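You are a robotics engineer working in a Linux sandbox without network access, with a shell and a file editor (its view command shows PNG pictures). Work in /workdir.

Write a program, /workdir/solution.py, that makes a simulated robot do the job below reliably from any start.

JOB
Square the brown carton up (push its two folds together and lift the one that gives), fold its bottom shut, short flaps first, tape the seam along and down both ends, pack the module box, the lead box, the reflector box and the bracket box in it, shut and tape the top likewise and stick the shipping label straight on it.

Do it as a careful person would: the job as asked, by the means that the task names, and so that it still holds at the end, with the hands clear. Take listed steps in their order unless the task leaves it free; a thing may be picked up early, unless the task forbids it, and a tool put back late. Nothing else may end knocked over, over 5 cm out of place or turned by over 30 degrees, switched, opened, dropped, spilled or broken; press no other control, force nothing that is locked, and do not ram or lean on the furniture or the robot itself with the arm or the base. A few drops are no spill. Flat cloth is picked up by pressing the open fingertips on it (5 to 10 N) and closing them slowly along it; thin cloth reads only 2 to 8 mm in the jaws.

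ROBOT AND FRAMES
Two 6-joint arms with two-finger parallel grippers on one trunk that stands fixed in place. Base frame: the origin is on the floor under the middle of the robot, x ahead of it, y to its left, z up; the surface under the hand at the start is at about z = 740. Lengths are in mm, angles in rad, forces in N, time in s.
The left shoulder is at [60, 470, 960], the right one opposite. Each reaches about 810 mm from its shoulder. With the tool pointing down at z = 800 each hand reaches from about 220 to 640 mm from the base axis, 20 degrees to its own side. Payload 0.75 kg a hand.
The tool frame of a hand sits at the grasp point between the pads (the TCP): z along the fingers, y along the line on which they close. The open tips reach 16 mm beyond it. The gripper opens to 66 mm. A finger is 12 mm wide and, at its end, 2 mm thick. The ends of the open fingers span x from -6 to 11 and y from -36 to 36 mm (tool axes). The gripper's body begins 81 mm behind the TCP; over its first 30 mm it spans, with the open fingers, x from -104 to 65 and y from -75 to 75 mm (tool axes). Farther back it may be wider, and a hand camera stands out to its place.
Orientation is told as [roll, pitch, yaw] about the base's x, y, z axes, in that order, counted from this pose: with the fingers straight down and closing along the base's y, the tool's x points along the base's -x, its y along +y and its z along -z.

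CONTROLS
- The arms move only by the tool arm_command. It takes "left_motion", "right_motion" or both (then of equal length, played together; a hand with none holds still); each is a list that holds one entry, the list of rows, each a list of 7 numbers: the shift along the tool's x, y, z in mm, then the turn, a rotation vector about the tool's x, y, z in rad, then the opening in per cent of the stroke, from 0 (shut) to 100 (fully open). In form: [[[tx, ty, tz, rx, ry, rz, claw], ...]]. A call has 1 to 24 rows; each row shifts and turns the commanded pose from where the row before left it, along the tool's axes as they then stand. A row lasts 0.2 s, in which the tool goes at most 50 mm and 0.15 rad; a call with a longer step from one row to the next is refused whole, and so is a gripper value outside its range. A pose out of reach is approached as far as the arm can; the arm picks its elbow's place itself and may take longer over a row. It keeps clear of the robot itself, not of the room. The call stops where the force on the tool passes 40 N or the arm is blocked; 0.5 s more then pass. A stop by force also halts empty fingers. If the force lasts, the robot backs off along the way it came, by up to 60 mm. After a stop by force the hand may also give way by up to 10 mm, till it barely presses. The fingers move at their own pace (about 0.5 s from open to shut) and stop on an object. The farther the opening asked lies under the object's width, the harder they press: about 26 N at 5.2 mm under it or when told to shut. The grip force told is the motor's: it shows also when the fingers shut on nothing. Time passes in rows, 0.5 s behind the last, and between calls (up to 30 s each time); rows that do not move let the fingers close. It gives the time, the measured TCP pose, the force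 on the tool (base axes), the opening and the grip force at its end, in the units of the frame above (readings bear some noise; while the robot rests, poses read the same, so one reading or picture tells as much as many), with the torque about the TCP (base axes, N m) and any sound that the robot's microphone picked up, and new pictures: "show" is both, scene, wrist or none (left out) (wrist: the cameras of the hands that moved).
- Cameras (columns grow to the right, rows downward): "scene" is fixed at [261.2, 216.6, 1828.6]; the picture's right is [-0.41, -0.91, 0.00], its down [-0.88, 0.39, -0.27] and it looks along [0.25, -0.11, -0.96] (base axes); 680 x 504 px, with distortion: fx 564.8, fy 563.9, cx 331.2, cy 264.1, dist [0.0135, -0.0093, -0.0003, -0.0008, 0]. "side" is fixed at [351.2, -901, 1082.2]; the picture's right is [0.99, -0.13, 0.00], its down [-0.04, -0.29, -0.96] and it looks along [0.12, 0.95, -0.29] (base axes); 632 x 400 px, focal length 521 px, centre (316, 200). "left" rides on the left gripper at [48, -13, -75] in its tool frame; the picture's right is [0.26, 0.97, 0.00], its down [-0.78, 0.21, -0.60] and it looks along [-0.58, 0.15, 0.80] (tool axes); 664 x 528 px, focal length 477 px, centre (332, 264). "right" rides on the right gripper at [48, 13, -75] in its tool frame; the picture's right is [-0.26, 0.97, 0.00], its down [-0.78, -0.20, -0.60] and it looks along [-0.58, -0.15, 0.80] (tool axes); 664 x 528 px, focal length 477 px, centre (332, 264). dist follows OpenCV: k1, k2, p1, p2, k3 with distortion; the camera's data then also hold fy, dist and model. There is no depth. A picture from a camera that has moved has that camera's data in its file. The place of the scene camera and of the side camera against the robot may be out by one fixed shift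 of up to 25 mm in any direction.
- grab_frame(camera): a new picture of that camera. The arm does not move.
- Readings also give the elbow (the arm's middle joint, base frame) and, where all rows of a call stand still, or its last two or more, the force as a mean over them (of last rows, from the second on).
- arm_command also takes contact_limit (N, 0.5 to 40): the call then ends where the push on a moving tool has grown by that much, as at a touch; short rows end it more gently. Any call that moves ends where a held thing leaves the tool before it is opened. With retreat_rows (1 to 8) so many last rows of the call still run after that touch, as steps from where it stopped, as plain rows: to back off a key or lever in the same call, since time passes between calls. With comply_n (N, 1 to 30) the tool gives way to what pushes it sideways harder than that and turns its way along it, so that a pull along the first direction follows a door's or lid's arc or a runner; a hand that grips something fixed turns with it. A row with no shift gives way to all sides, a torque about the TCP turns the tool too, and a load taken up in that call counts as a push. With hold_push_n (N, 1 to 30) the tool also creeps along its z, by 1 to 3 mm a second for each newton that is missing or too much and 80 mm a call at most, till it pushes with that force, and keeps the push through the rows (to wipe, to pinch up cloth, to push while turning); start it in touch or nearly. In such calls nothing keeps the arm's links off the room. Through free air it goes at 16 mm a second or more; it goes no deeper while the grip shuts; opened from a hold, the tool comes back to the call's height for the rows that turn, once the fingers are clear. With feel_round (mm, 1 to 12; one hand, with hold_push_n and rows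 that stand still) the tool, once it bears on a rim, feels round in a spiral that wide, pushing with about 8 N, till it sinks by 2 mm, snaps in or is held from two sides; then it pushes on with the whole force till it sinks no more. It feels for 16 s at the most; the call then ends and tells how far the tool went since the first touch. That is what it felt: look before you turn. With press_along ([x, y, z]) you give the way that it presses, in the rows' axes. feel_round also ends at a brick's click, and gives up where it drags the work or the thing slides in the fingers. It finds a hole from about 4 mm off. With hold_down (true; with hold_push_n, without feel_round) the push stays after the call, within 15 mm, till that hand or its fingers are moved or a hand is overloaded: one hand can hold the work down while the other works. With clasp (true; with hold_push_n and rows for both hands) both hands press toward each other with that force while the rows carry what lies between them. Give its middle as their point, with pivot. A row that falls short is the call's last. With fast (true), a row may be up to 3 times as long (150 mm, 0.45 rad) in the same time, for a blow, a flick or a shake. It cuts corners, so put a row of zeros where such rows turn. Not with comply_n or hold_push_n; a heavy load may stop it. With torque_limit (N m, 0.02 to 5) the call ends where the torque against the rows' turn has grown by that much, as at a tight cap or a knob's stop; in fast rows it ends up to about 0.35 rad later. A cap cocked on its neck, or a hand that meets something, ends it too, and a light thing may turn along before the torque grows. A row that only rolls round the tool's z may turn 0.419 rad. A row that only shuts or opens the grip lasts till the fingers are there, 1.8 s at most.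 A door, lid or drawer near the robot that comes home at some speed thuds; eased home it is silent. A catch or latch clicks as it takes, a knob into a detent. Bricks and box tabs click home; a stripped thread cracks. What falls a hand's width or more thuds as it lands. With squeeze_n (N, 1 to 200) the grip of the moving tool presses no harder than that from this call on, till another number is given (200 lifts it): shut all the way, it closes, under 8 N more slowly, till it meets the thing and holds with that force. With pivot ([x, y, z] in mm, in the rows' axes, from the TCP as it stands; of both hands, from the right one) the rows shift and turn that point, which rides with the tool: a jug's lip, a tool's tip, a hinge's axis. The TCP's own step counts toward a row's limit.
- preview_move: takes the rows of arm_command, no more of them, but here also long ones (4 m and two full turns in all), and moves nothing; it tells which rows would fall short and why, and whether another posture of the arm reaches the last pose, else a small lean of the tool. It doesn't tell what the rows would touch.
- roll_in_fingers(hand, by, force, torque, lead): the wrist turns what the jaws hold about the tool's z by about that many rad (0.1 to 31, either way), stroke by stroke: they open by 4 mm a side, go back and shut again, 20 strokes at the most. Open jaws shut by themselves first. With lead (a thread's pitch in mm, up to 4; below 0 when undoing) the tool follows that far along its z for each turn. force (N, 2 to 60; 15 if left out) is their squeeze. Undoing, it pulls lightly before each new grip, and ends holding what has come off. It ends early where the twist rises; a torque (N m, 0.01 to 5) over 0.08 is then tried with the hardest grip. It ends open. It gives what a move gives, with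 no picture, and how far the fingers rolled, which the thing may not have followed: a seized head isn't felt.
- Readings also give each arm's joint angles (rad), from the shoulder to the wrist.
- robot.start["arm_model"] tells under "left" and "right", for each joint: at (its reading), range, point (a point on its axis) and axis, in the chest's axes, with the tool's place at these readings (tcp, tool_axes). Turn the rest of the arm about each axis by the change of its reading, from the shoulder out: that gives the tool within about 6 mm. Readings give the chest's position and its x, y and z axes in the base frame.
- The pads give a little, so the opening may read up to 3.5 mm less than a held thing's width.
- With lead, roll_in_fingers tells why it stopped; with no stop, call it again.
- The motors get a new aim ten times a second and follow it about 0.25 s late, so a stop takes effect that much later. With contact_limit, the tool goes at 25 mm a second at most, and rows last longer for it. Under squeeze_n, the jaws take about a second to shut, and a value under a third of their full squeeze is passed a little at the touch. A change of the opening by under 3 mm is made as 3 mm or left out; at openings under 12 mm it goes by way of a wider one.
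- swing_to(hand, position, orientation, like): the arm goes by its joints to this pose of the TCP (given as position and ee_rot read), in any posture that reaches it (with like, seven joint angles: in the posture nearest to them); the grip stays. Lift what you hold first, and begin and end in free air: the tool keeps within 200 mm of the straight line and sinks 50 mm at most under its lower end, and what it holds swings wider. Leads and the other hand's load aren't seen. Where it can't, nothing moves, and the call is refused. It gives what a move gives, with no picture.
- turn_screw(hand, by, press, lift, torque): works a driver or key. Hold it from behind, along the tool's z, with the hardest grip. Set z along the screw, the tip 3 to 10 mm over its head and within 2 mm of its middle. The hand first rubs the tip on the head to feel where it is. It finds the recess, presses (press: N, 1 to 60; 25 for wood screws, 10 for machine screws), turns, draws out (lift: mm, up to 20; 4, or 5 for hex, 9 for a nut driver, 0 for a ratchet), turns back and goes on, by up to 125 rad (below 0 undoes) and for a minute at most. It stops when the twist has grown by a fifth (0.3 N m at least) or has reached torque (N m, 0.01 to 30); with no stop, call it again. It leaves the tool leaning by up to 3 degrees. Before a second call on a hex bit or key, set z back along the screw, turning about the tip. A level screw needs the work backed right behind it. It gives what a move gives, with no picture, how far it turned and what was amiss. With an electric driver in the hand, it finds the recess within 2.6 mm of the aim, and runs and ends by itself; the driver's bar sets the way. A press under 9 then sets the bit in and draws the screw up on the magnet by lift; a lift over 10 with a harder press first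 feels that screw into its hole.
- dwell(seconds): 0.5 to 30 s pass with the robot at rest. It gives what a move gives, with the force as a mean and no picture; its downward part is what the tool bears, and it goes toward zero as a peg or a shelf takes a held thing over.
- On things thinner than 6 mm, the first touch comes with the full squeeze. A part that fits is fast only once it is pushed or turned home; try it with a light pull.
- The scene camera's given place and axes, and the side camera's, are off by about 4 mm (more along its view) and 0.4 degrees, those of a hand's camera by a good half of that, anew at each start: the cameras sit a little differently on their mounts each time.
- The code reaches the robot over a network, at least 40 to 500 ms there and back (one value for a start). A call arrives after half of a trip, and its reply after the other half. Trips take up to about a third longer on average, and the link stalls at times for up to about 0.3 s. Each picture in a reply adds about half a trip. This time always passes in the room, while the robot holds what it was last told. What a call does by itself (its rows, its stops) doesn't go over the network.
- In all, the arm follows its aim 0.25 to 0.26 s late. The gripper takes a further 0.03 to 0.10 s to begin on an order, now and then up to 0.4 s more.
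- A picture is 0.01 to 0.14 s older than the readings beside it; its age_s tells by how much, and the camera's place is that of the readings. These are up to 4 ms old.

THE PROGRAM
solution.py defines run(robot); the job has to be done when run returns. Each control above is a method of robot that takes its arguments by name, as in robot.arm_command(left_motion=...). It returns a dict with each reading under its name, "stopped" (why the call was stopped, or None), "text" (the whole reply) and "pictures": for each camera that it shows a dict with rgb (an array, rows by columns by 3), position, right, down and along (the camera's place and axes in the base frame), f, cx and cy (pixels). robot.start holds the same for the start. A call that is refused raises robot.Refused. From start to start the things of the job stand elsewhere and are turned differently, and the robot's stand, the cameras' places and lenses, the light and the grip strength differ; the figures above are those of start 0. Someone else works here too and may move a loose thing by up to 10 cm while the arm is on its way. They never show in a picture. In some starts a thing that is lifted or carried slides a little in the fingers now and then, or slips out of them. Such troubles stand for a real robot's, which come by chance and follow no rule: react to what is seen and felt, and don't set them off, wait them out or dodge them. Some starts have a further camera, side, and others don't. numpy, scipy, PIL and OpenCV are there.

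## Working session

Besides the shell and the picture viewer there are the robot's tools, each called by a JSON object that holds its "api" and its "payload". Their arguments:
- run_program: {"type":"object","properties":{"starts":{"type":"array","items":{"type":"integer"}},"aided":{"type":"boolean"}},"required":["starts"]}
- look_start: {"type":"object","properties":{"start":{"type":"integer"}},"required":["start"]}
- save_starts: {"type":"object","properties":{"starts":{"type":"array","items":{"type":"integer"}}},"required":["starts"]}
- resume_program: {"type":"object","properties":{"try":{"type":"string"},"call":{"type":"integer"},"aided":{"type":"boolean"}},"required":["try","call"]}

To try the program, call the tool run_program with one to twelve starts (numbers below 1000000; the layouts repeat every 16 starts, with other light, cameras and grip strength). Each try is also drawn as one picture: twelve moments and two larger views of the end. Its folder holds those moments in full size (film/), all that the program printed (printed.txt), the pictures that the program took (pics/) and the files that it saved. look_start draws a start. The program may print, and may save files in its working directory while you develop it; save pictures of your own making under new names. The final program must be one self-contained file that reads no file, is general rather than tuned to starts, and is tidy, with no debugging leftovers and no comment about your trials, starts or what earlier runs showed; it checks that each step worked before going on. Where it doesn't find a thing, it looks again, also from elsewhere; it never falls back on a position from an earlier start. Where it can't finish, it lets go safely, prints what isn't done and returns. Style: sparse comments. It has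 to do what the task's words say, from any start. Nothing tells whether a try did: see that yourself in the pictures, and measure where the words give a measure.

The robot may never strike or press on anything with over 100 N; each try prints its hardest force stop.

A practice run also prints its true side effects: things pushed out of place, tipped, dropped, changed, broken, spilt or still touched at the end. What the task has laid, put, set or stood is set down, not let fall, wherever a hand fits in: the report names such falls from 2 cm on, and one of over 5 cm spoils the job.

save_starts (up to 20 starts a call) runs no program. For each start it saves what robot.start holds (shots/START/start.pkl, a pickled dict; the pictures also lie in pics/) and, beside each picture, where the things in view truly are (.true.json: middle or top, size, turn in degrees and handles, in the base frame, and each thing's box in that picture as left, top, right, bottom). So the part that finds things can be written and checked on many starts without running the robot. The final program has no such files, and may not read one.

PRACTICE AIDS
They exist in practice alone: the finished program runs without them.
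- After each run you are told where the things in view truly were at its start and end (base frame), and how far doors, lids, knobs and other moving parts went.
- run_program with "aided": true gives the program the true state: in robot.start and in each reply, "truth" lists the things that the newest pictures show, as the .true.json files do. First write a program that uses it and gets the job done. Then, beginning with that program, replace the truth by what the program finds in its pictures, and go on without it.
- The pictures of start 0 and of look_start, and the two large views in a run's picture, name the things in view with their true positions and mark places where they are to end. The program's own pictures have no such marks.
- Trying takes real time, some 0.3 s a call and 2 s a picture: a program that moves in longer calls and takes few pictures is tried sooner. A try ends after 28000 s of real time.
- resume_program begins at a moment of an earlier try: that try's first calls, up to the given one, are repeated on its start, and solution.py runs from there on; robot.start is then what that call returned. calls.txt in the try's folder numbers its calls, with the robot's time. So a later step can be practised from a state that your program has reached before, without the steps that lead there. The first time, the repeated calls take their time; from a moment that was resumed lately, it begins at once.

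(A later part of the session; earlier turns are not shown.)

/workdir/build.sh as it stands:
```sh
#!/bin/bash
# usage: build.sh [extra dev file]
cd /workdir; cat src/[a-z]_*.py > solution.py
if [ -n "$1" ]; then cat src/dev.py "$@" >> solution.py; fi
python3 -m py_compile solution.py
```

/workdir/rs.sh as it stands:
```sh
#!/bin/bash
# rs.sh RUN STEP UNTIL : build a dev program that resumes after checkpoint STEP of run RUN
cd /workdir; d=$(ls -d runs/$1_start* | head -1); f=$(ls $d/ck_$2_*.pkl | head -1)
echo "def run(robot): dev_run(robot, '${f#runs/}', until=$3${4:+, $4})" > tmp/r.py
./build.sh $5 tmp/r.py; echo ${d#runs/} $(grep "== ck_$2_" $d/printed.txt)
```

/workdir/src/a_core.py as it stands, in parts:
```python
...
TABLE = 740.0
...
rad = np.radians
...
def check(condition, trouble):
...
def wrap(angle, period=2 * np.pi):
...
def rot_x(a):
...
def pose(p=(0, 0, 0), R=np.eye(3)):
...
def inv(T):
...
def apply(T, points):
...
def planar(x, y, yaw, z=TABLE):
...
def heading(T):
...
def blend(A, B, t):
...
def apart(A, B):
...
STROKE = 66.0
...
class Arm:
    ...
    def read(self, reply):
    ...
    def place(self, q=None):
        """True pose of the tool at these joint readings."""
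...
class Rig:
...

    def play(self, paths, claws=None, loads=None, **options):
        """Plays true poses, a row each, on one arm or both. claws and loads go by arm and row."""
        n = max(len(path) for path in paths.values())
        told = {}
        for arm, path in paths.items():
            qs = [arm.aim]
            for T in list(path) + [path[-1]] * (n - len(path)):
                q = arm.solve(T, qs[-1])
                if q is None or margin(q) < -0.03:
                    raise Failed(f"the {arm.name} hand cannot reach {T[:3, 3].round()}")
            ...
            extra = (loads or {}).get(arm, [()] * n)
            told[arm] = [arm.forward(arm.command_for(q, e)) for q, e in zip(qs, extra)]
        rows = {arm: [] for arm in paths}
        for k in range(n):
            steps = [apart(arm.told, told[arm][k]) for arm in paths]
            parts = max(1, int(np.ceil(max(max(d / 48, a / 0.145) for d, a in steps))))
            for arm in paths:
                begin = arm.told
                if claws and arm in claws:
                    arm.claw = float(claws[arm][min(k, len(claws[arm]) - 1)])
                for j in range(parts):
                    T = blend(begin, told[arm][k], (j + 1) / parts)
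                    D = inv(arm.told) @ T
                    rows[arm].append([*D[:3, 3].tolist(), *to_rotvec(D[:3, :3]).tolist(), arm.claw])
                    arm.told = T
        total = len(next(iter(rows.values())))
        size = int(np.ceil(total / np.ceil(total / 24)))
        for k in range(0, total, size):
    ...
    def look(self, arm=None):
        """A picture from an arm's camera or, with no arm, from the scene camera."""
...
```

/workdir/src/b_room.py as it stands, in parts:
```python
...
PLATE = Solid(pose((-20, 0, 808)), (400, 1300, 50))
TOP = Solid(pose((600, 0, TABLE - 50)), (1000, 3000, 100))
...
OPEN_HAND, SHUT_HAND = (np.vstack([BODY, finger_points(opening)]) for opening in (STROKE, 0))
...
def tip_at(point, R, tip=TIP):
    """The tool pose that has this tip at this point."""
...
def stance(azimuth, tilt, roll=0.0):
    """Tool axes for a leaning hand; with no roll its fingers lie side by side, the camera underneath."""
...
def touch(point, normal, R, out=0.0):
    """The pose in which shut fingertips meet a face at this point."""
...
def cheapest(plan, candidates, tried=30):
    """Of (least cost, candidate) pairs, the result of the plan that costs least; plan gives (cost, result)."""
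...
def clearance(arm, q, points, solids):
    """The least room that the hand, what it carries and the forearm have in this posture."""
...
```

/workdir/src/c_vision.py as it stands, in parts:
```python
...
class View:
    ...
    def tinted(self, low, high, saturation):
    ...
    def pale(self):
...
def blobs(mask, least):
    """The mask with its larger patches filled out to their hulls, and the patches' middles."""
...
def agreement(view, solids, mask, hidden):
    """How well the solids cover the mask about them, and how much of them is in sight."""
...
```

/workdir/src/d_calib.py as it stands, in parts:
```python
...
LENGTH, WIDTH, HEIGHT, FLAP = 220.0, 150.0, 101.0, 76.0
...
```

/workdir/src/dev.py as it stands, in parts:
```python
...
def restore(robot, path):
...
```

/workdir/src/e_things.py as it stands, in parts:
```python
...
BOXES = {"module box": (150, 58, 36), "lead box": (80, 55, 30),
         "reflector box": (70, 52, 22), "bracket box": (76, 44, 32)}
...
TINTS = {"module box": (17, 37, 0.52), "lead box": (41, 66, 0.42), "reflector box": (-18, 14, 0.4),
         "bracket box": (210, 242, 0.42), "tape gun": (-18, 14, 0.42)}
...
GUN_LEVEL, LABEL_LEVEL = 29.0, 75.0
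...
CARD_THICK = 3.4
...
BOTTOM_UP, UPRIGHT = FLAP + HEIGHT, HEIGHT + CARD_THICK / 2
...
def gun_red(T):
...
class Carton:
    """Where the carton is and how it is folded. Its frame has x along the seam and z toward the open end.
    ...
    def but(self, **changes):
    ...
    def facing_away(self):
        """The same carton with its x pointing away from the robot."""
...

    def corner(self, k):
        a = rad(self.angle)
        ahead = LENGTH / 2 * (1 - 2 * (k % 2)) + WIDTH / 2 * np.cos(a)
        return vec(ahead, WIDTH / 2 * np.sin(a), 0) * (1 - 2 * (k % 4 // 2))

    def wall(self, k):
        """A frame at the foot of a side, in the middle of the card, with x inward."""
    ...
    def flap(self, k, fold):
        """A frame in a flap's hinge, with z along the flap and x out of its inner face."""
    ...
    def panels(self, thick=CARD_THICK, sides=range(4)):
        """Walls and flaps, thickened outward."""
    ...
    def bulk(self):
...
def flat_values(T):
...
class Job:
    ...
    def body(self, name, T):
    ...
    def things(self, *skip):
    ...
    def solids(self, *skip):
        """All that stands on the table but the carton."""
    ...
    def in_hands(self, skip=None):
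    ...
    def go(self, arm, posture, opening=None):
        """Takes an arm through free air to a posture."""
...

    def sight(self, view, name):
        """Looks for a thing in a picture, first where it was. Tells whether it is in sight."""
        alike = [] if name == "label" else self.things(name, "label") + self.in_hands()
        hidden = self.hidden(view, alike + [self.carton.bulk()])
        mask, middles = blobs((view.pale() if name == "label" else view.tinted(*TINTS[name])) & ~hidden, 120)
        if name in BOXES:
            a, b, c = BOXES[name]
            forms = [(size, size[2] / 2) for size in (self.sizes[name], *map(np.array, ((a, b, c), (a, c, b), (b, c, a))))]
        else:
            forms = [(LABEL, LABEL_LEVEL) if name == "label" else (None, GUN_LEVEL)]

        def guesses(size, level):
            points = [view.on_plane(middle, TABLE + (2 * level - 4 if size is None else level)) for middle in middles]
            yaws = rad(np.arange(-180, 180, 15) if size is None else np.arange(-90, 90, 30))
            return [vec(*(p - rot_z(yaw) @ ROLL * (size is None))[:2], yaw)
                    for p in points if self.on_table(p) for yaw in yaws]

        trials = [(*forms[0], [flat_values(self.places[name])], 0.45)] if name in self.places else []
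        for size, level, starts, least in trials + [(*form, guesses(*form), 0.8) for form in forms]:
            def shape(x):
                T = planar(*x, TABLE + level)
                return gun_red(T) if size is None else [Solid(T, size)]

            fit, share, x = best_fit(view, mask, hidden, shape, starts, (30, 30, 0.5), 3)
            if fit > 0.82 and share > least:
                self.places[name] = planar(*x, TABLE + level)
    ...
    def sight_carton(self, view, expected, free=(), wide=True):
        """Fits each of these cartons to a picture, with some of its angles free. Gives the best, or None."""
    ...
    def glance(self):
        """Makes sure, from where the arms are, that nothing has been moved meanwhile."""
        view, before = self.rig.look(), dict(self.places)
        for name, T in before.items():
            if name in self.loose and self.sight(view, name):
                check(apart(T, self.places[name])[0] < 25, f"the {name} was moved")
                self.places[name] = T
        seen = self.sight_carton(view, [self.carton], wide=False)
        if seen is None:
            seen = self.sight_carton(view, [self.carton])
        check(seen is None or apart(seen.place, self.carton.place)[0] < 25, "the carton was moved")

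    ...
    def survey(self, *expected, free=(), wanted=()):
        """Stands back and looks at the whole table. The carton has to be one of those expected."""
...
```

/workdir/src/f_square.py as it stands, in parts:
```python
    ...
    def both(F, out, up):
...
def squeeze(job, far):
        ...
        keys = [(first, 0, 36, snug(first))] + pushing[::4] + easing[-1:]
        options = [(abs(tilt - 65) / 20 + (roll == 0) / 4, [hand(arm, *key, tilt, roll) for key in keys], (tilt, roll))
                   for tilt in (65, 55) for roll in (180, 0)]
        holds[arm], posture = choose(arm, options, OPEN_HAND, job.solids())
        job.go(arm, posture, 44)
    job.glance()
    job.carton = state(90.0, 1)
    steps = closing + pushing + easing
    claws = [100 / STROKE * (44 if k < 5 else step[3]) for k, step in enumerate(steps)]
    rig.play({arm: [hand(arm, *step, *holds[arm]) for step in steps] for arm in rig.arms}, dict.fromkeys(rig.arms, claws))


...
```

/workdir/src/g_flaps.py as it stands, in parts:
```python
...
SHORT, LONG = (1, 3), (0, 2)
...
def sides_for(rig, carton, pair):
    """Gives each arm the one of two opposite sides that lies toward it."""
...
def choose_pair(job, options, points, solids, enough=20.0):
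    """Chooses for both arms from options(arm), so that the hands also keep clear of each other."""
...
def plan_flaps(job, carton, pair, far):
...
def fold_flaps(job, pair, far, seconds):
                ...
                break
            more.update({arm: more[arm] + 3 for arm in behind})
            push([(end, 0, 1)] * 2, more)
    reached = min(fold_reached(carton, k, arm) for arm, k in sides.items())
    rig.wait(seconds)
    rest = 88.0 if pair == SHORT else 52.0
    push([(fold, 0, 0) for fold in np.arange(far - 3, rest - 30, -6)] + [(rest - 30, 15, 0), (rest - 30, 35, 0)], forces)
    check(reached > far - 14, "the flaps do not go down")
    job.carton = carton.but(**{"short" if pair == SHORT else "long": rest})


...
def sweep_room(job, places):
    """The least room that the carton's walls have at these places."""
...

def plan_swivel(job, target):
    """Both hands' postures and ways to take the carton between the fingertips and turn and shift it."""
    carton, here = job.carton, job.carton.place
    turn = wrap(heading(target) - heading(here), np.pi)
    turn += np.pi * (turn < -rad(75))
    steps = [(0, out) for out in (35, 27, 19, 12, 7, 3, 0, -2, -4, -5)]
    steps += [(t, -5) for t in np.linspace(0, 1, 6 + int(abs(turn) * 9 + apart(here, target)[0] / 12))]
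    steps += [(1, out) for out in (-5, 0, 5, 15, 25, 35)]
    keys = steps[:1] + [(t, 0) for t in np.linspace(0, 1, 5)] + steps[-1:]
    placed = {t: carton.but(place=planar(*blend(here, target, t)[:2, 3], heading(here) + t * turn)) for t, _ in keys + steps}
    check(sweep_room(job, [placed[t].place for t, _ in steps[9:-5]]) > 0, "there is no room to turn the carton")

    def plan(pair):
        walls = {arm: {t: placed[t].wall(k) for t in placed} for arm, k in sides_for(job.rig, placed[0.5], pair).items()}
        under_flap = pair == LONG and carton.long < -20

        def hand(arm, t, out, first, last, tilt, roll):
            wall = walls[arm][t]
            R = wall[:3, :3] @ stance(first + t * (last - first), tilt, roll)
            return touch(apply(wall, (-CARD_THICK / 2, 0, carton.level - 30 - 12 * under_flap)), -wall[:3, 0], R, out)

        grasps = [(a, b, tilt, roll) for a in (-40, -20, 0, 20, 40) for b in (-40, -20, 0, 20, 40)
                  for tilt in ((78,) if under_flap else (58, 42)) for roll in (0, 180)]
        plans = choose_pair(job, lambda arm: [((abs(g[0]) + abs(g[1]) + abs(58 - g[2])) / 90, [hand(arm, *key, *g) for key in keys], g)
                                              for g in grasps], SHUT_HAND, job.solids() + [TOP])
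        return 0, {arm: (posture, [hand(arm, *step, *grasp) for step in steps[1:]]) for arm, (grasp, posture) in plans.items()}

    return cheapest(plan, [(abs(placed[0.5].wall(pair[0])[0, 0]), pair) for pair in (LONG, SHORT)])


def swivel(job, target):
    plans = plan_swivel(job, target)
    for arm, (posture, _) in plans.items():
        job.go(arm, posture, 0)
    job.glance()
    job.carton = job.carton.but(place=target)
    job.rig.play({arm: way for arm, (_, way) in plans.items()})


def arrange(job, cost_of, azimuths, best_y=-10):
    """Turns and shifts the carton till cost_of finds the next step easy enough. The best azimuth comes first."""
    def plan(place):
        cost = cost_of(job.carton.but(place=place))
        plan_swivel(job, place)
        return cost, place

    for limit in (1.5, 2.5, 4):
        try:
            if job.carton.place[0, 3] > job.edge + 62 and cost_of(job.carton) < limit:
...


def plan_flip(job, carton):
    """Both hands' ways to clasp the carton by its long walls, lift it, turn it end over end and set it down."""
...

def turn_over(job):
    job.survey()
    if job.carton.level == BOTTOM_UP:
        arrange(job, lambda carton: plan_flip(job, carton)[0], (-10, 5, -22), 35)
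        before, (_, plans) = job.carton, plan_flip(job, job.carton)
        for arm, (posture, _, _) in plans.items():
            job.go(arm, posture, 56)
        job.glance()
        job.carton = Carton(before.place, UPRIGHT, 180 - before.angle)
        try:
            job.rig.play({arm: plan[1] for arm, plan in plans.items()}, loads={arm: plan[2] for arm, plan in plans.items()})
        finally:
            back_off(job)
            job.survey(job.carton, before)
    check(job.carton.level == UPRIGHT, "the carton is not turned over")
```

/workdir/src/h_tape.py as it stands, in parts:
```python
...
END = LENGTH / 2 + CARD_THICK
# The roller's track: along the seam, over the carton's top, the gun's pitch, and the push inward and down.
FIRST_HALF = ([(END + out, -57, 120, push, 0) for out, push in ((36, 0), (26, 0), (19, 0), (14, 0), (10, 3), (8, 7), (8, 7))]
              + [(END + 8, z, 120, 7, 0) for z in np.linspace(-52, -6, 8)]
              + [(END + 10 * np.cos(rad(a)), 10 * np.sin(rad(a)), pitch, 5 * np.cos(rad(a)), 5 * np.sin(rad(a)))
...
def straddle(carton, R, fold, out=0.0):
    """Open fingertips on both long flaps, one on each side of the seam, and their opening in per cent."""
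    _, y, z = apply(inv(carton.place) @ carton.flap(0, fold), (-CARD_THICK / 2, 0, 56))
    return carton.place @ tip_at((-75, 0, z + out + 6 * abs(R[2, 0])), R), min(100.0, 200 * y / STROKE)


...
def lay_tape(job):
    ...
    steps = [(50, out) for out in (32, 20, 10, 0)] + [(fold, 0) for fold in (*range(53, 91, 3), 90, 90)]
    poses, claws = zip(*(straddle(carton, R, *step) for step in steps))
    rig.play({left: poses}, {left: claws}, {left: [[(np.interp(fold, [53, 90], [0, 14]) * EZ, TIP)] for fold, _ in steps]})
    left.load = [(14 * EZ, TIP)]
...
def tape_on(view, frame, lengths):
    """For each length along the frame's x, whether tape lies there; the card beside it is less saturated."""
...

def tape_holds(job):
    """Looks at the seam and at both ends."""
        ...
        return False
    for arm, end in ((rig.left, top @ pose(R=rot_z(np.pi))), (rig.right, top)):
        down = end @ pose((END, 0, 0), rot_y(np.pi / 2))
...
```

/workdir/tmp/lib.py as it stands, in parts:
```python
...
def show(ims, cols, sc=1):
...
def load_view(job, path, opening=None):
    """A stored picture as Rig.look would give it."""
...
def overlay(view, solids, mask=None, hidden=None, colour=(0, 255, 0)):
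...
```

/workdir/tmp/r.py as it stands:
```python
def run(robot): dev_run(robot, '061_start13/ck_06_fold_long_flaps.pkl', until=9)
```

View /workdir/runs/063_start13/film.png

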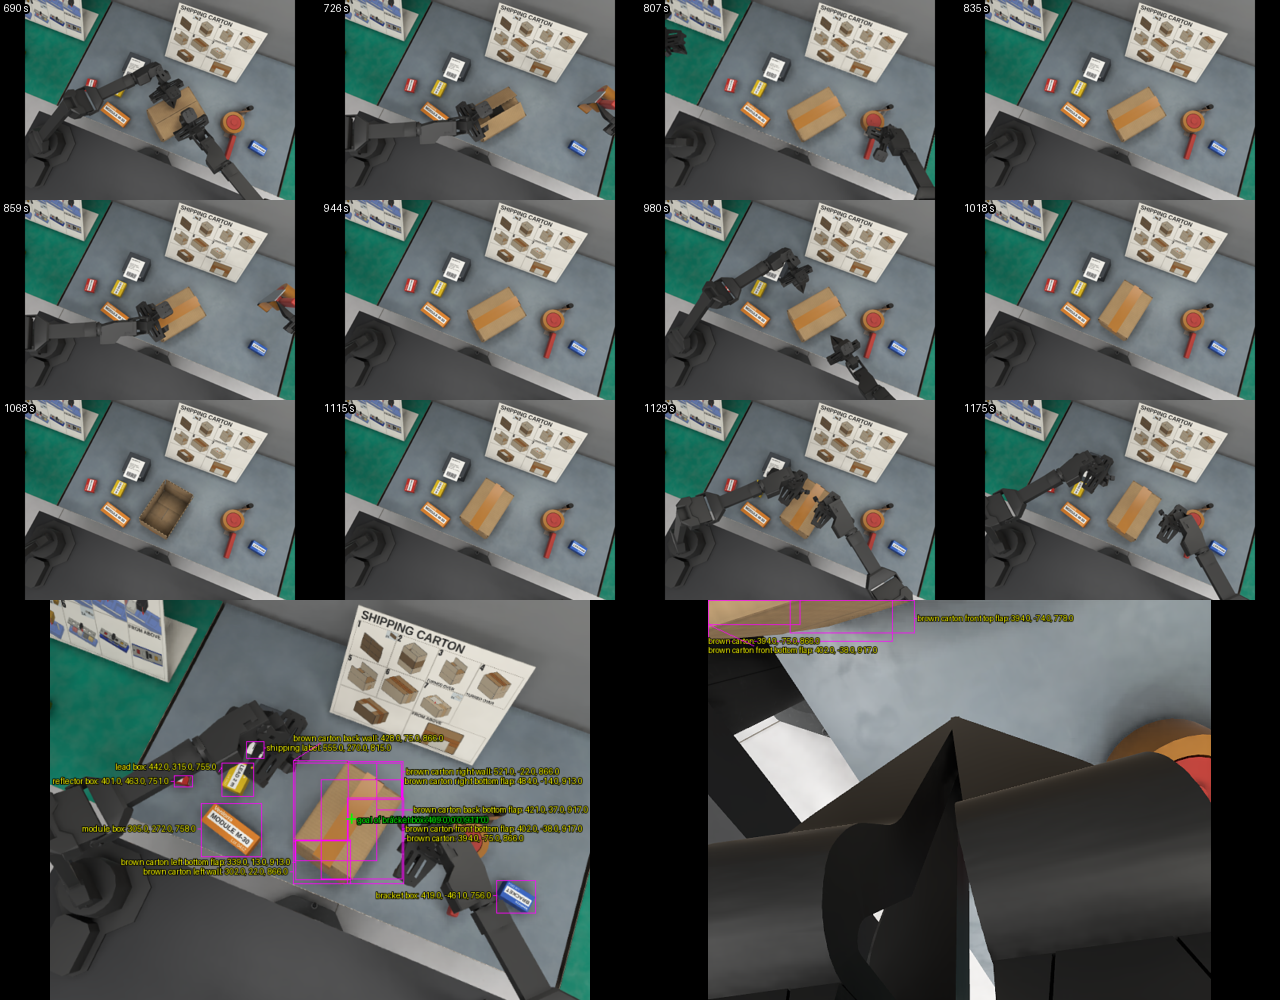

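```bash
cd /workdir && P=runs/063_start13/pics; python tmp/m.py 3 0.64 $P/375_left.png $P/380_right.png $P/369_scene.png $P/451_left.png $P/456_right.png $P/517_scene.png
```

```text
(no output)
```

View /workdir/tmp/m.png

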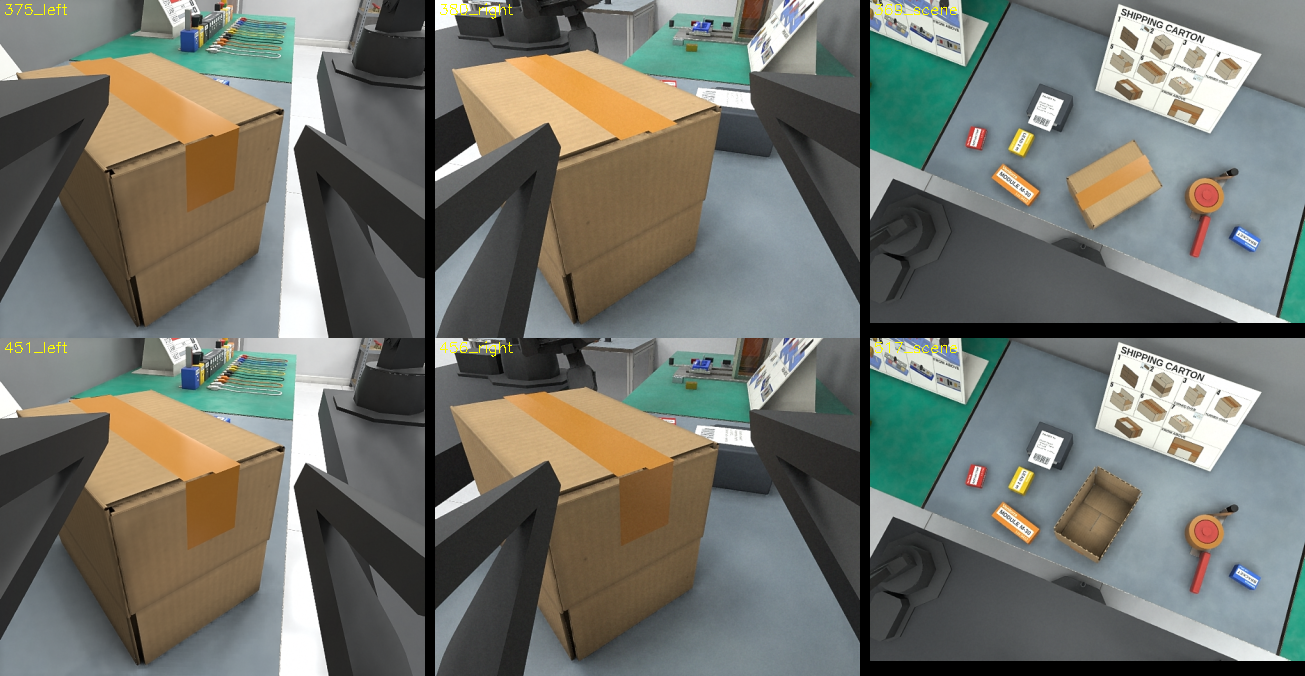

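```bash
cd /workdir && python - <<'E'
s=open('src/g_flaps.py').read()
old=s[s.index("def turn_over(job):"):]
new='''def turn_over(job):
    """Either way up the carton has the same outline; the tape tells which side is on top."""
    job.survey()
    if seam_taped(job) > 0.5:
        arrange(job, lambda carton: plan_flip(job, carton)[0], (-10, 5, -22), 35)
        _, plans = plan_flip(job, job.carton)
        for arm, (posture, _, _) in plans.items():
            job.go(arm, posture, 56)
        job.glance()
        job.rig.play({arm: plan[1] for arm, plan in plans.items()}, loads={arm: plan[2] for arm, plan in plans.items()})
        job.survey()
        check(seam_taped(job) < 0.5, "the carton is not turned over")
    job.carton = Carton(job.carton.place, UPRIGHT)
'''
s=s.replace(old,new)
s=s.replace('''    job.carton = carton.but(**{"short" if pair == SHORT else "long": rest})''','''    job.carton = carton.but(angle=90.0, **{"short" if pair == SHORT else "long": rest})''')
open('src/g_flaps.py','w').write(s)
s=open('src/h_tape.py').read()
s=s.replace('''(14, 0), (10, 3), (8, 7), (8, 7))]
              + [(END + 8, z, 120, 7, 0) for z in np.linspace(-52, -6, 8)]''','''(14, 0), (10, 3), (6, 7), (4, 10), (4, 10))]
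              + [(END + out, z, 120, push, 0) for out, z, push in np.linspace((4, -53, 10), (8, -6, 7), 10)]''')
old=s[s.index("def tape_holds(job):"):s.index("    for arm, end in ((rig.left")]
new='''def seam_taped(job):
    """The share of the upper seam that has tape on it."""
    return tape_on(job.rig.look(), job.carton.top(), np.arange(-102.0, 103, 3)).mean()


def tape_holds(job):
    """Looks at the seam and at both ends."""
    rig, top = job.rig, job.carton.facing_away().top()
    if job.carton.long < 80 or seam_taped(job) < 0.9:
        return False
'''
s=s.replace(old,new)
open('src/h_tape.py','w').write(s)
s=open('src/e_things.py').read()
s=s.replace('''    def corner(self, k):''','''    def top(self):
        """A frame in the middle of the shut flaps' upper face."""
        return self.place @ pose((0, 0, self.level + CARD_THICK / 2))

    def corner(self, k):''')
open('src/e_things.py','w').write(s)
E
./rs.sh 063 07 14
```

```text
063_start13 == ck_07_tape_seam: call 400 t 958 cpu 6
```

{"api": "resume_program", "payload": {"try": "063_start13", "call": 400, "aided": true}}

```text
start 13: the program ran to its end; ended at 1276 s after 201 calls; force stops 0; side effects: none; picture: runs/064_start13/film.png
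truly, at the start (base frame, mm): brown carton middle [425.0, 55.0, 742.0], turned -90.0 degrees; module box middle [305.0, 272.0, 758.0], turned -105.0 degrees; brown carton inside top [380.0, 55.0, 818.0], turned -90.0 degrees; lead box middle [445.0, 244.0, 755.0], turned 174.0 degrees; reflector box middle [401.0, 463.0, 751.0], turned 10.0 degrees; bracket box middle [419.0, -461.0, 756.0], turned 79.0 degrees; shipping label middle [555.0, 270.0, 815.0], turned -90.0 degrees; brown carton back bottom flap middle [336.0, -95.0, 751.0], turned to 0.0 degrees (shut 90.0, open 0.0); brown carton front bottom flap middle [336.0, 55.0, 742.0], turned to 0.0 degrees (shut 90.0, open 0.0); brown carton right bottom flap middle [340.0, -130.0, 744.0], turned to -0.0 degrees (shut 90.0, open 0.0); brown carton left bottom flap middle [340.0, 90.0, 748.0], turned to 0.0 degrees (shut 90.0, open 0.0); label feeder middle [581.0, 270.0, 777.0], turned -90.0 degrees; brown carton back wall middle [425.0, -95.0, 751.0], turned to 178.0 degrees (shut 90.0, open 0.0); brown carton right wall middle [425.0, -130.0, 744.0], turned to 2.0 degrees (shut 90.0, open 0.0); brown carton left wall middle [425.0, 90.0, 748.0], turned to 2.0 degrees (shut 90.0, open 0.0); brown carton back top flap middle [514.0, -95.0, 751.0], turned to 0.0 degrees (shut 90.0, open 0.0)
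truly, at the end (base frame, mm): brown carton middle [395.0, -43.0, 792.0], turned 170.0 degrees; module box middle [419.0, 77.0, 765.0], turned -11.0 degrees; lead box middle [401.0, -1.0, 759.0], turned 80.0 degrees; reflector box middle [401.0, 5.0, 785.0], turned 81.0 degrees; bracket box middle [404.0, 4.0, 812.0], turned -100.0 degrees; shipping label middle [555.0, 270.0, 815.0], turned -90.0 degrees; brown carton front top flap middle [389.0, -75.0, 862.0], turned to -59.8 degrees (shut 90.0, open 0.0); brown carton left top flap middle [517.0, 14.0, 877.0], turned to 0.0 degrees (shut 90.0, open 0.0); brown carton right top flap middle [296.0, 53.0, 877.0], turned to -0.0 degrees (shut 90.0, open 0.0); brown carton back top flap middle [424.0, 141.0, 863.0], turned to -58.0 degrees (shut 90.0, open 0.0); brown carton back wall middle [418.0, 109.0, 792.0], turned to 91.7 degrees (shut 90.0, open 0.0); brown carton left wall middle [517.0, 14.0, 792.0], turned to 88.3 degrees (shut 90.0, open 0.0); brown carton front bottom flap middle [402.0, -5.0, 742.0], turned to 90.1 degrees (shut 90.0, open 0.0); brown carton right wall middle [296.0, 54.0, 792.0], turned to 88.3 degrees (shut 90.0, open 0.0); brown carton back bottom flap middle [411.0, 72.0, 742.0], turned to 90.0 degrees (shut 90.0, open 0.0); brown carton left bottom flap middle [479.0, 19.0, 745.0], turned to 89.8 degrees (shut 90.0, open 0.0)
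truly, parts that move: brown carton back bottom flap turns from 90 (shut) to 0 (open) degrees: 0 at the start, 0 to 90.3 on the way, 90 at the end; brown carton front bottom flap turns from 90 (shut) to 0 (open) degrees: 0 at the start, 0 to 90.3 on the way, 90.1 at the end; brown carton right bottom flap turns from 90 (shut) to 0 (open) degrees: -0 at the start, -0 to 90.2 on the way, 89.8 at the end; brown carton left bottom flap turns from 90 (shut) to 0 (open) degrees: 0 at the start, 0 to 90.2 on the way, 89.8 at the end; brown carton back wall turns from 90 (shut) to 0 (open) degrees: 178 at the start, 91.5 to 178 on the way, 91.7 at the end; brown carton right wall turns from 90 (shut) to 0 (open) degrees: 2 at the start, 2 to 88.5 on the way, 88.3 at the end; brown carton left wall turns from 90 (shut) to 0 (open) degrees: 2 at the start, 2 to 88.5 on the way, 88.3 at the end; brown carton back top flap turns from 90 (shut) to 0 (open) degrees: 0 at the start, -98.9 to 2.1 on the way, -58 at the end
  survey [406] [402. -15.] az -37 177 th 92 short 88 long 90 | true [([351.0, -75.0, 866.0], -37.0, 90)]
  glance [416] | true [400. -16. 866.] az -38 axis [   0    0 -100] th 88 bb=90 fb=90 lb=90 rb=90
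  survey [424] [409.  36.] az -14 177 th 92 short 88 long 90 | true [([386.0, -38.0, 866.0], -14.0, 90)]
  glance [430] | true [407.  36. 866.] az -14 axis [   0    0 -100] th 88 bb=90 fb=90 lb=90 rb=90
  survey [437] [403.  38.] az -10 177 th 92 short 88 long 90 | true [([385.0, -37.0, 866.0], -10.0, 90)]
  glance [448] | true [401.  38. 866.] az -10 axis [   0    0 -100] th 88 bb=90 fb=90 lb=90 rb=90
  survey [462] [409.  37.] az -10 177 th 92 short 88 long 90 | true [([397.0, -39.0, 792.0], 169.0, 90)]
== ck_08_turn_over: call 463 t 1066 cpu 7
  survey [464] [408.  38.] az -10 103 th 90 short 0 long 2 | true [([397.0, -39.0, 792.0], 169.0, 90)]
  glance [473] | true [408.  37. 792.] az -10 axis [  0   0 100] th 88 bb=90 fb=90
  survey [484] [406.  35.] az -9 103 th 90 short 0 long -58 | true [([395.0, -42.0, 792.0], 170.0, 90)]
== ck_09_spread_flaps: call 484 t 1109 cpu 9
  survey [485] [406.  35.] az -9 103 th 90 short 0 long -58 | true [([395.0, -42.0, 792.0], 170.0, 90)]
  glance [501] | true [406.  34. 792.] az -10 axis [  0   0 100] th 88 bb=90 bt=-58 fb=90 ft=-60 rb=90
== ck_10_pack: call 508 t 1144 cpu 11
  survey [512] [406.  35.] az -9 103 th 90 short 0 long -58 | true [([395.0, -42.0, 792.0], 170.0, 90)]
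  glance [517] | true [406.  34. 792.] az -10 axis [  0   0 100] th 88 bt=-58 fb=90 ft=-60 rb=90
== ck_11_shove_module: call 520 t 1165 cpu 12
  survey [524] [406.  35.] az -9 103 th 90 short 0 long -58 | true [([395.0, -42.0, 792.0], 170.0, 90)]
  glance [540] | true [406.  34. 792.] az -10 axis [  0   0 100] th 88 bb=90 bt=-58 fb=90 ft=-60 rb=90
== ck_12_pack: call 546 t 1202 cpu 13
  survey [550] [406.  34.] az -9 103 th 90 short 0 long -58 | true [([395.0, -42.0, 792.0], 170.0, 90)]
  glance [564] | true [406.  33. 792.] az -10 axis [  0   0 100] th 88 bb=90 bt=-58 fb=90 ft=-60 rb=90
== ck_13_pack: call 573 t 1238 cpu 15
  survey [578] [406.  34.] az -9 103 th 90 short 0 long -58 | true [([395.0, -42.0, 792.0], 170.0, 90)]
  glance [594] | true [407.  34. 792.] az -10 axis [  0   0 100] th 88 bb=90 bt=-58 fb=90 ft=-60 lb=90
== ck_14_pack: call 601 t 1276 cpu 16
```

```bash
cd /workdir && ./rs.sh 064 14 17
```

```text
064_start13 == ck_14_pack: call 601 t 1276 cpu 16
```

{"api": "resume_program", "payload": {"try": "064_start13", "call": 601, "aided": true}}

```text
start 13: the program ran to its end; ended at 1399 s after 24 calls; force stops 0; side effects: none; picture: runs/065_start13/film.png
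truly, at the start (base frame, mm): brown carton middle [425.0, 55.0, 742.0], turned -90.0 degrees; module box middle [305.0, 272.0, 758.0], turned -105.0 degrees; brown carton inside top [380.0, 55.0, 818.0], turned -90.0 degrees; lead box middle [445.0, 244.0, 755.0], turned 174.0 degrees; reflector box middle [401.0, 463.0, 751.0], turned 10.0 degrees; bracket box middle [419.0, -461.0, 756.0], turned 79.0 degrees; shipping label middle [555.0, 270.0, 815.0], turned -90.0 degrees; brown carton back bottom flap middle [336.0, -95.0, 751.0], turned to 0.0 degrees (shut 90.0, open 0.0); brown carton front bottom flap middle [336.0, 55.0, 742.0], turned to 0.0 degrees (shut 90.0, open 0.0); brown carton right bottom flap middle [340.0, -130.0, 744.0], turned to -0.0 degrees (shut 90.0, open 0.0); brown carton left bottom flap middle [340.0, 90.0, 748.0], turned to 0.0 degrees (shut 90.0, open 0.0); label feeder middle [581.0, 270.0, 777.0], turned -90.0 degrees; brown carton back wall middle [425.0, -95.0, 751.0], turned to 178.0 degrees (shut 90.0, open 0.0); brown carton right wall middle [425.0, -130.0, 744.0], turned to 2.0 degrees (shut 90.0, open 0.0); brown carton left wall middle [425.0, 90.0, 748.0], turned to 2.0 degrees (shut 90.0, open 0.0); brown carton back top flap middle [514.0, -95.0, 751.0], turned to 0.0 degrees (shut 90.0, open 0.0)
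truly, at the end (base frame, mm): brown carton middle [395.0, -43.0, 792.0], turned 170.0 degrees; module box middle [419.0, 77.0, 765.0], turned -11.0 degrees; lead box middle [401.0, -1.0, 759.0], turned 80.0 degrees; reflector box middle [401.0, 5.0, 785.0], turned 81.0 degrees; bracket box middle [404.0, 4.0, 812.0], turned -100.0 degrees; shipping label middle [555.0, 270.0, 815.0], turned -90.0 degrees; brown carton front top flap middle [389.0, -75.0, 862.0], turned to -59.8 degrees (shut 90.0, open 0.0); brown carton front bottom flap middle [402.0, -5.0, 742.0], turned to 90.1 degrees (shut 90.0, open 0.0); brown carton left top flap middle [517.0, 14.0, 877.0], turned to 0.0 degrees (shut 90.0, open 0.0); brown carton right top flap middle [296.0, 53.0, 877.0], turned to -0.0 degrees (shut 90.0, open 0.0); red tape gun middle [463.0, -306.0, 769.0], turned 0.0 degrees; brown carton left wall middle [517.0, 14.0, 792.0], turned to 88.3 degrees (shut 90.0, open 0.0); brown carton right wall middle [296.0, 54.0, 792.0], turned to 88.3 degrees (shut 90.0, open 0.0); brown carton left bottom flap middle [479.0, 19.0, 745.0], turned to 89.8 degrees (shut 90.0, open 0.0); brown carton right bottom flap middle [334.0, 48.0, 745.0], turned to 89.8 degrees (shut 90.0, open 0.0); brown carton back bottom flap middle [411.0, 72.0, 742.0], turned to 90.0 degrees (shut 90.0, open 0.0)
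truly, parts that move: brown carton back bottom flap turns from 90 (shut) to 0 (open) degrees: 0 at the start, 0 to 90.3 on the way, 90 at the end; brown carton front bottom flap turns from 90 (shut) to 0 (open) degrees: 0 at the start, 0 to 90.2 on the way, 90.1 at the end; brown carton right bottom flap turns from 90 (shut) to 0 (open) degrees: -0 at the start, -0 to 90 on the way, 89.8 at the end; brown carton left bottom flap turns from 90 (shut) to 0 (open) degrees: 0 at the start, 0 to 90 on the way, 89.8 at the end; brown carton back wall turns from 90 (shut) to 0 (open) degrees: 178 at the start, 91.7 to 178 on the way, 91.7 at the end; brown carton right wall turns from 90 (shut) to 0 (open) degrees: 2 at the start, 2 to 88.3 on the way, 88.3 at the end; brown carton left wall turns from 90 (shut) to 0 (open) degrees: 2 at the start, 2 to 88.3 on the way, 88.3 at the end; brown carton back top flap turns from 90 (shut) to 0 (open) degrees: 0 at the start, -98.9 to 2.1 on the way, -58 at the end
  survey [606] [406.  34.] az -9 103 th 90 short 0 long -58 | true [([395.0, -43.0, 792.0], 170.0, 90)]
fold short flaps: the left arm finds no free way
  survey [619] [406.  34.] az -9 103 th 90 short 0 long -58 | true [([395.0, -43.0, 792.0], 170.0, 90)]
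fold short flaps: the left arm finds no free way
GAVE UP the left arm finds no free way ['fold_short_flaps:1694', 'arrange:1800', 'swivel:1773', 'go:1148', 'travel:598', 'check:20']
== ck_failed: call 625 t 1399 cpu 87
end [625]
```

```bash
cd /workdir && cat > tmp/t1.py <<'E'
exec(open('/workdir/tmp/lib.py').read())
job = restore(None, '065_start13/ck_failed.pkl'); rig = job.rig
def swivel(job, target):
    print('target', flat_values(target) * (1, 1, 57.3))
    for arm, (q, way) in plan_swivel(job, target).items():
        T = arm.place(q); print(arm.name, np.degrees(q), apply(inv(job.carton.place), T[:3, 3]), T[:3, 2], T[:3, 0])
        for n, S in (('solids', job.solids()), ('carton', job.carton.panels()), ('plate', [PLATE]), ('top', [TOP])): print('  ', n, round(clearance(arm, q, SHUT_HAND, S)))
    raise SystemExit
try: print(plan_flaps(job, job.carton, SHORT, 138.0))
except Failed as e: print(e)
arrange(job, lambda carton: plan_flaps(job, carton, SHORT, 138.0) and 0, (-55, -70, -42, 70, -90))
E
time python tmp/t1.py
```

```text
the two hands find no way to get there together
target [381. -10. -42.]
right [ 32.8  44.9 116.7 -55.8 -65.5  16.3] [   0.  -129.7   67. ] [ 0.2  1.  -0.2] [-0.  -0.2 -1. ]
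   solids 28
   carton 35
   plate 114
   top 20
left [  17.4   49.3  101.    87.7   75.2 -149.7] [ -0.  129.7  67. ] [-0.2 -1.  -0.2] [ 0.   0.2 -1. ]
   solids 8
   carton 35
   plate 184
   top 20
real	0m19.950s
user	0m19.900s
sys	0m0.112s
```

```bash
cd /workdir && python - <<'E'
s=open('src/g_flaps.py').read()
old=s[s.index("def plan_swivel(job, target):"):s.index("def arrange(")]
new='''def plan_swivel(job, target):
    """Both hands' postures and ways to take the carton between the fingertips and turn and shift it.
    Spread flaps are pinched instead of the walls beneath them."""
    carton, here = job.carton, job.carton.place
    turn = wrap(heading(target) - heading(here), np.pi)
    turn += np.pi * (turn < -rad(75))
    steps = [(0, out) for out in (35, 27, 19, 12, 7, 3, 0, -2, -4, -5, -5, -5)]
    steps += [(t, -5) for t in np.linspace(0, 1, 6 + int(abs(turn) * 9 + apart(here, target)[0] / 12))]
    steps += [(1, out) for out in (-5, -5, -5, 0, 5, 15, 25, 35)]
    keys = steps[:1] + [(t, 0) for t in np.linspace(0, 1, 5)] + steps[-1:]
    placed = {t: carton.but(place=planar(*blend(here, target, t)[:2, 3], heading(here) + t * turn)) for t, _ in keys + steps}
    check(sweep_room(job, [placed[t].place for t, _ in steps[11:-7]]) > 0, "there is no room to turn the carton")

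    def plan(pair):
        pinched = pair == LONG and carton.long < -20
        frames = {arm: {t: placed[t].flap(k, carton.long) if pinched else placed[t].wall(k) for t in placed}
                  for arm, k in sides_for(job.rig, placed[0.5], pair).items()}

        def hand(arm, t, out, first, last, tilt, roll):
            F, swerve = frames[arm][t], first + t * (last - first)
            if pinched:
                return F @ tip_at((0, 0, FLAP - 17 + out), rot_x(rad(swerve)) @ stance(90, 0, roll))
            return touch(apply(F, (-CARD_THICK / 2, 0, carton.level - 30)), -F[:3, 0], F[:3, :3] @ stance(swerve, tilt, roll), out)

        grasps = [(a, b, tilt, roll) for a in (-40, -20, 0, 20, 40) for b in (-40, -20, 0, 20, 40)
                  for tilt in (58, 42)[:2 - pinched] for roll in (0, 180)]
        plans = choose_pair(job, lambda arm: [((abs(g[0]) + abs(g[1]) + abs(58 - g[2])) / 90, [hand(arm, *key, *g) for key in keys], g)
                                              for g in grasps], OPEN_HAND if pinched else SHUT_HAND, job.solids() + [TOP])
        openings = [34 * pinched * (not 8 <= k < len(steps) - 8) for k in range(1, len(steps))]
        return 0, (openings, {arm: (posture, [hand(arm, *step, *grasp) for step in steps[1:]])
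                              for arm, (grasp, posture) in plans.items()})

    return cheapest(plan, [(abs(placed[0.5].wall(pair[0])[0, 0]), pair) for pair in (LONG, SHORT)])


def swivel(job, target):
    openings, plans = plan_swivel(job, target)
    for arm, (posture, _) in plans.items():
        job.go(arm, posture, openings[0])
    job.glance()
    job.carton = job.carton.but(place=target)
    job.rig.play({arm: way for arm, (_, way) in plans.items()}, dict.fromkeys(plans, openings))


'''
s=s.replace(old,new)
open('src/g_flaps.py','w').write(s)
# claws in mm throughout
s=open('src/a_core.py').read()
s=s.replace('''    def play(self, paths, claws=None, loads=None, **options):
        """Plays true poses, a row each, on one arm or both. claws and loads go by arm and row."""''','''    def play(self, paths, openings=None, loads=None, **options):
        """Plays true poses, a row each, on one arm or both. openings and loads go by arm and row."""''')
s=s.replace('''                if claws and arm in claws:
                    arm.claw = float(claws[arm][min(k, len(claws[arm]) - 1)])''','''                if openings:
                    arm.claw = float(min(100, 100 * openings[arm][k] / STROKE))''')
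open('src/a_core.py','w').write(s)
s=open('src/f_square.py').read()
s=s.replace('''    claws = [100 / STROKE * (44 if k < 5 else step[3]) for k, step in enumerate(steps)]''','''    openings = [44] * 5 + [step[3] for step in steps[5:]]''').replace("dict.fromkeys(rig.arms, claws))","dict.fromkeys(rig.arms, openings))")
open('src/f_square.py','w').write(s)
s=open('src/h_tape.py').read()
s=s.replace('''and their opening in per cent."""''','''and their opening."""''').replace("R), min(100.0, 200 * y / STROKE)","R), 2 * y").replace("poses, claws = zip","poses, openings = zip").replace("{left: claws}","{left: openings}")
open('src/h_tape.py','w').write(s)
E
sed -i 's/for arm, (q, way) in plan_swivel(job, target).items()/for arm, (q, way) in plan_swivel(job, target)[1].items()/' tmp/t1.py; python tmp/t1.py; ./rs.sh 064 14 17
```

```text
the two hands find no way to get there together
target [399. -10. -55.]
right [ 31.3  16.2 123.1 -86.4 -39.9 -39. ] [  -3.  -170.1  160.9] [ 0.1  0.8 -0.5] [ 1.  -0.2 -0. ]
   solids 111
   carton 18
   plate 126
   top 136
left [ 15.4  26.5 103.9  64.9  65.5 -34.3] [  3.  170.1 160.9] [-0.1 -0.8 -0.5] [-1.   0.2 -0. ]
   solids 65
   carton 18
   plate 223
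   top 136
064_start13 == ck_14_pack: call 601 t 1276 cpu 16
```

{"api": "resume_program", "payload": {"try": "064_start13", "call": 601, "aided": true}}

```text
start 13: the program ran to its end; ended at 1326 s after 29 calls; force stops 0; side effects: none; picture: runs/066_start13/film.png
truly, at the start (base frame, mm): brown carton middle [425.0, 55.0, 742.0], turned -90.0 degrees; module box middle [305.0, 272.0, 758.0], turned -105.0 degrees; brown carton inside top [380.0, 55.0, 818.0], turned -90.0 degrees; lead box middle [445.0, 244.0, 755.0], turned 174.0 degrees; reflector box middle [401.0, 463.0, 751.0], turned 10.0 degrees; bracket box middle [419.0, -461.0, 756.0], turned 79.0 degrees; shipping label middle [555.0, 270.0, 815.0], turned -90.0 degrees; brown carton back bottom flap middle [336.0, -95.0, 751.0], turned to 0.0 degrees (shut 90.0, open 0.0); brown carton front bottom flap middle [336.0, 55.0, 742.0], turned to 0.0 degrees (shut 90.0, open 0.0); brown carton right bottom flap middle [340.0, -130.0, 744.0], turned to -0.0 degrees (shut 90.0, open 0.0); brown carton left bottom flap middle [340.0, 90.0, 748.0], turned to 0.0 degrees (shut 90.0, open 0.0); label feeder middle [581.0, 270.0, 777.0], turned -90.0 degrees; brown carton back wall middle [425.0, -95.0, 751.0], turned to 178.0 degrees (shut 90.0, open 0.0); brown carton right wall middle [425.0, -130.0, 744.0], turned to 2.0 degrees (shut 90.0, open 0.0); brown carton left wall middle [425.0, 90.0, 748.0], turned to 2.0 degrees (shut 90.0, open 0.0); brown carton back top flap middle [514.0, -95.0, 751.0], turned to 0.0 degrees (shut 90.0, open 0.0)
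truly, at the end (base frame, mm): brown carton middle [395.0, -43.0, 792.0], turned 170.0 degrees; module box middle [419.0, 77.0, 765.0], turned -11.0 degrees; lead box middle [401.0, -1.0, 759.0], turned 80.0 degrees; reflector box middle [401.0, 5.0, 785.0], turned 81.0 degrees; bracket box middle [404.0, 4.0, 812.0], turned -100.0 degrees; shipping label middle [555.0, 270.0, 815.0], turned -90.0 degrees; brown carton front top flap middle [389.0, -75.0, 862.0], turned to -59.8 degrees (shut 90.0, open 0.0); brown carton back top flap middle [424.0, 141.0, 863.0], turned to -58.0 degrees (shut 90.0, open 0.0); brown carton back wall middle [418.0, 109.0, 792.0], turned to 91.7 degrees (shut 90.0, open 0.0); label feeder middle [581.0, 270.0, 777.0], turned -90.0 degrees; brown carton right top flap middle [296.0, 53.0, 877.0], turned to -0.0 degrees (shut 90.0, open 0.0); brown carton left top flap middle [517.0, 14.0, 877.0], turned to 0.0 degrees (shut 90.0, open 0.0); red tape gun middle [463.0, -306.0, 769.0], turned 0.0 degrees; brown carton front bottom flap middle [402.0, -5.0, 742.0], turned to 90.1 degrees (shut 90.0, open 0.0); brown carton back bottom flap middle [411.0, 72.0, 742.0], turned to 90.0 degrees (shut 90.0, open 0.0); brown carton right wall middle [296.0, 54.0, 792.0], turned to 88.3 degrees (shut 90.0, open 0.0)
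truly, parts that move: brown carton back bottom flap turns from 90 (shut) to 0 (open) degrees: 0 at the start, 0 to 90 on the way, 90 at the end; brown carton front bottom flap turns from 90 (shut) to 0 (open) degrees: 0 at the start, 0 to 90.1 on the way, 90.1 at the end; brown carton right bottom flap turns from 90 (shut) to 0 (open) degrees: -0 at the start, -0 to 89.8 on the way, 89.8 at the end; brown carton left bottom flap turns from 90 (shut) to 0 (open) degrees: 0 at the start, 0 to 89.8 on the way, 89.8 at the end; brown carton back wall turns from 90 (shut) to 0 (open) degrees: 178 at the start, 91.7 to 178 on the way, 91.7 at the end; brown carton right wall turns from 90 (shut) to 0 (open) degrees: 2 at the start, 2 to 88.3 on the way, 88.3 at the end; brown carton left wall turns from 90 (shut) to 0 (open) degrees: 2 at the start, 2 to 88.3 on the way, 88.3 at the end; brown carton back top flap turns from 90 (shut) to 0 (open) degrees: 0 at the start, -58 to 0 on the way, -58 at the end
  survey [606] [406.  34.] az -9 103 th 90 short 0 long -58 | true [([395.0, -43.0, 792.0], 170.0, 90)]
fold short flaps: the tape gun was moved
  survey [622] [406.  34.] az -9 103 th 90 short 0 long -58 | true [([395.0, -43.0, 792.0], 170.0, 90)] tape gun [ 463.5 -301.9    0. ]
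fold short flaps: the tape gun was moved
GAVE UP the tape gun was moved ['fold_short_flaps:1694', 'arrange:1805', 'swivel:1779', 'glance:2384', 'glance:1250', 'check:20']
== ck_failed: call 630 t 1326 cpu 6
end [630]
```

```bash
cd /workdir && ls runs/066_start13/pics; cat > tmp/t1.py <<'E'
exec(open('/workdir/tmp/lib.py').read())
job = restore(None, '066_start13/ck_failed.pkl'); rig = job.rig
f = sorted(glob.glob('/workdir/runs/066_start13/pics/*_scene.png'))
v = load_view(job, f[-2]); name = 'tape gun'
job.places[name] = planar(463.5, -301.9, 0, TABLE + GUN_LEVEL)
print(job.sight(v, name), flat_values(job.places[name]) * (1, 1, 57.3))
hidden = job.hidden(v, job.things(name, 'label') + [job.carton.bulk()])
mask, middles = blobs(v.tinted(*TINTS[name]) & ~hidden, 120)
show([overlay(v, gun_red(job.places[name]), mask, hidden)[150:480, 300:]], 1, 2)
E
python tmp/t1.py
```

```text
672_scene.json
672_scene.png
680_scene.json
680_scene.png
688_scene.json
688_scene.png
694_scene.json
694_scene.png
False [ 463.5 -301.9    0. ]
```

View /workdir/tmp/m.png

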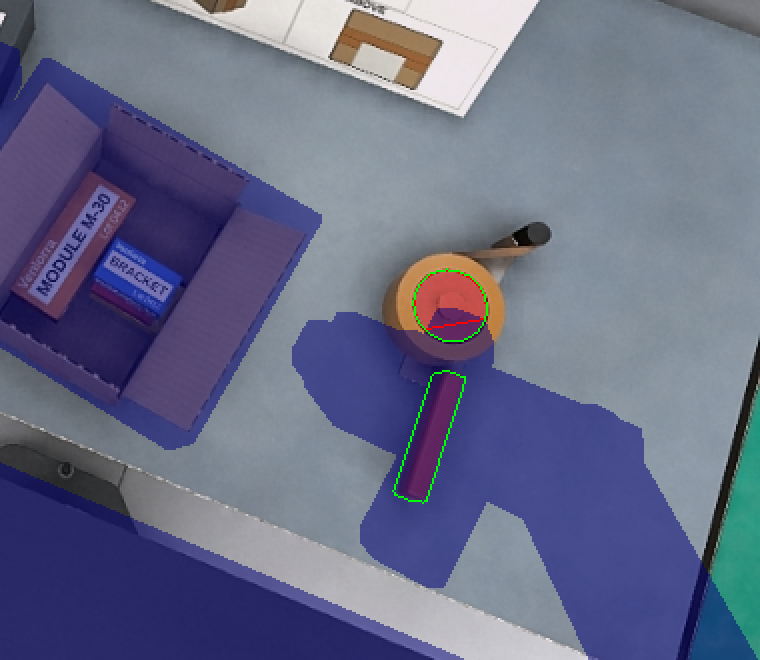

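```bash
cd /workdir && python - <<'E'
s=open('src/e_things.py').read()
old=s[s.index("    def sight(self, view, name):"):s.index("        if name in BOXES:\n            a, b, c")]
new='''    def patches(self, view, name):
        """Where a picture has this thing's colour, the middles of those patches, and where it could be hidden."""
        alike = [] if name == "label" else self.things(name, "label") + self.in_hands()
        hidden = self.hidden(view, alike + [self.carton.bulk()])
        return *blobs((view.pale() if name == "label" else view.tinted(*TINTS[name])) & ~hidden, 120), hidden

    def sight(self, view, name, in_sight=0.6):
        """Looks for a thing in a picture, first where it was. Tells whether it is found."""
        mask, middles, hidden = self.patches(view, name)
'''
s=s.replace(old,new)
s=s.replace("[flat_values(self.places[name])], 0.45)]","[flat_values(self.places[name])], in_sight)]")
old=s[s.index("        view, before = self.rig.look(), dict(self.places)"):s.index("        seen = self.sight_carton(view, [self.carton], wide=False)")]
new='''        view = self.rig.look()
        for name, T in [(name, self.places[name]) for name in self.loose if name in self.places]:
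            mask, _, hidden = self.patches(view, name)
            fit, share = agreement(view, gun_red(T) if name == "tape gun" else self.body(name, T), mask, hidden)
            check(fit > 0.3 or share < 0.6, f"the {name} was moved")
            if fit < 0.7 and self.sight(view, name, 0.85):
                check(apart(T, self.places[name])[0] < 25, f"the {name} was moved")
'''
s=s.replace(old,new)
open('src/e_things.py','w').write(s)
E
./rs.sh 064 14 17
```

```text
064_start13 == ck_14_pack: call 601 t 1276 cpu 16
```

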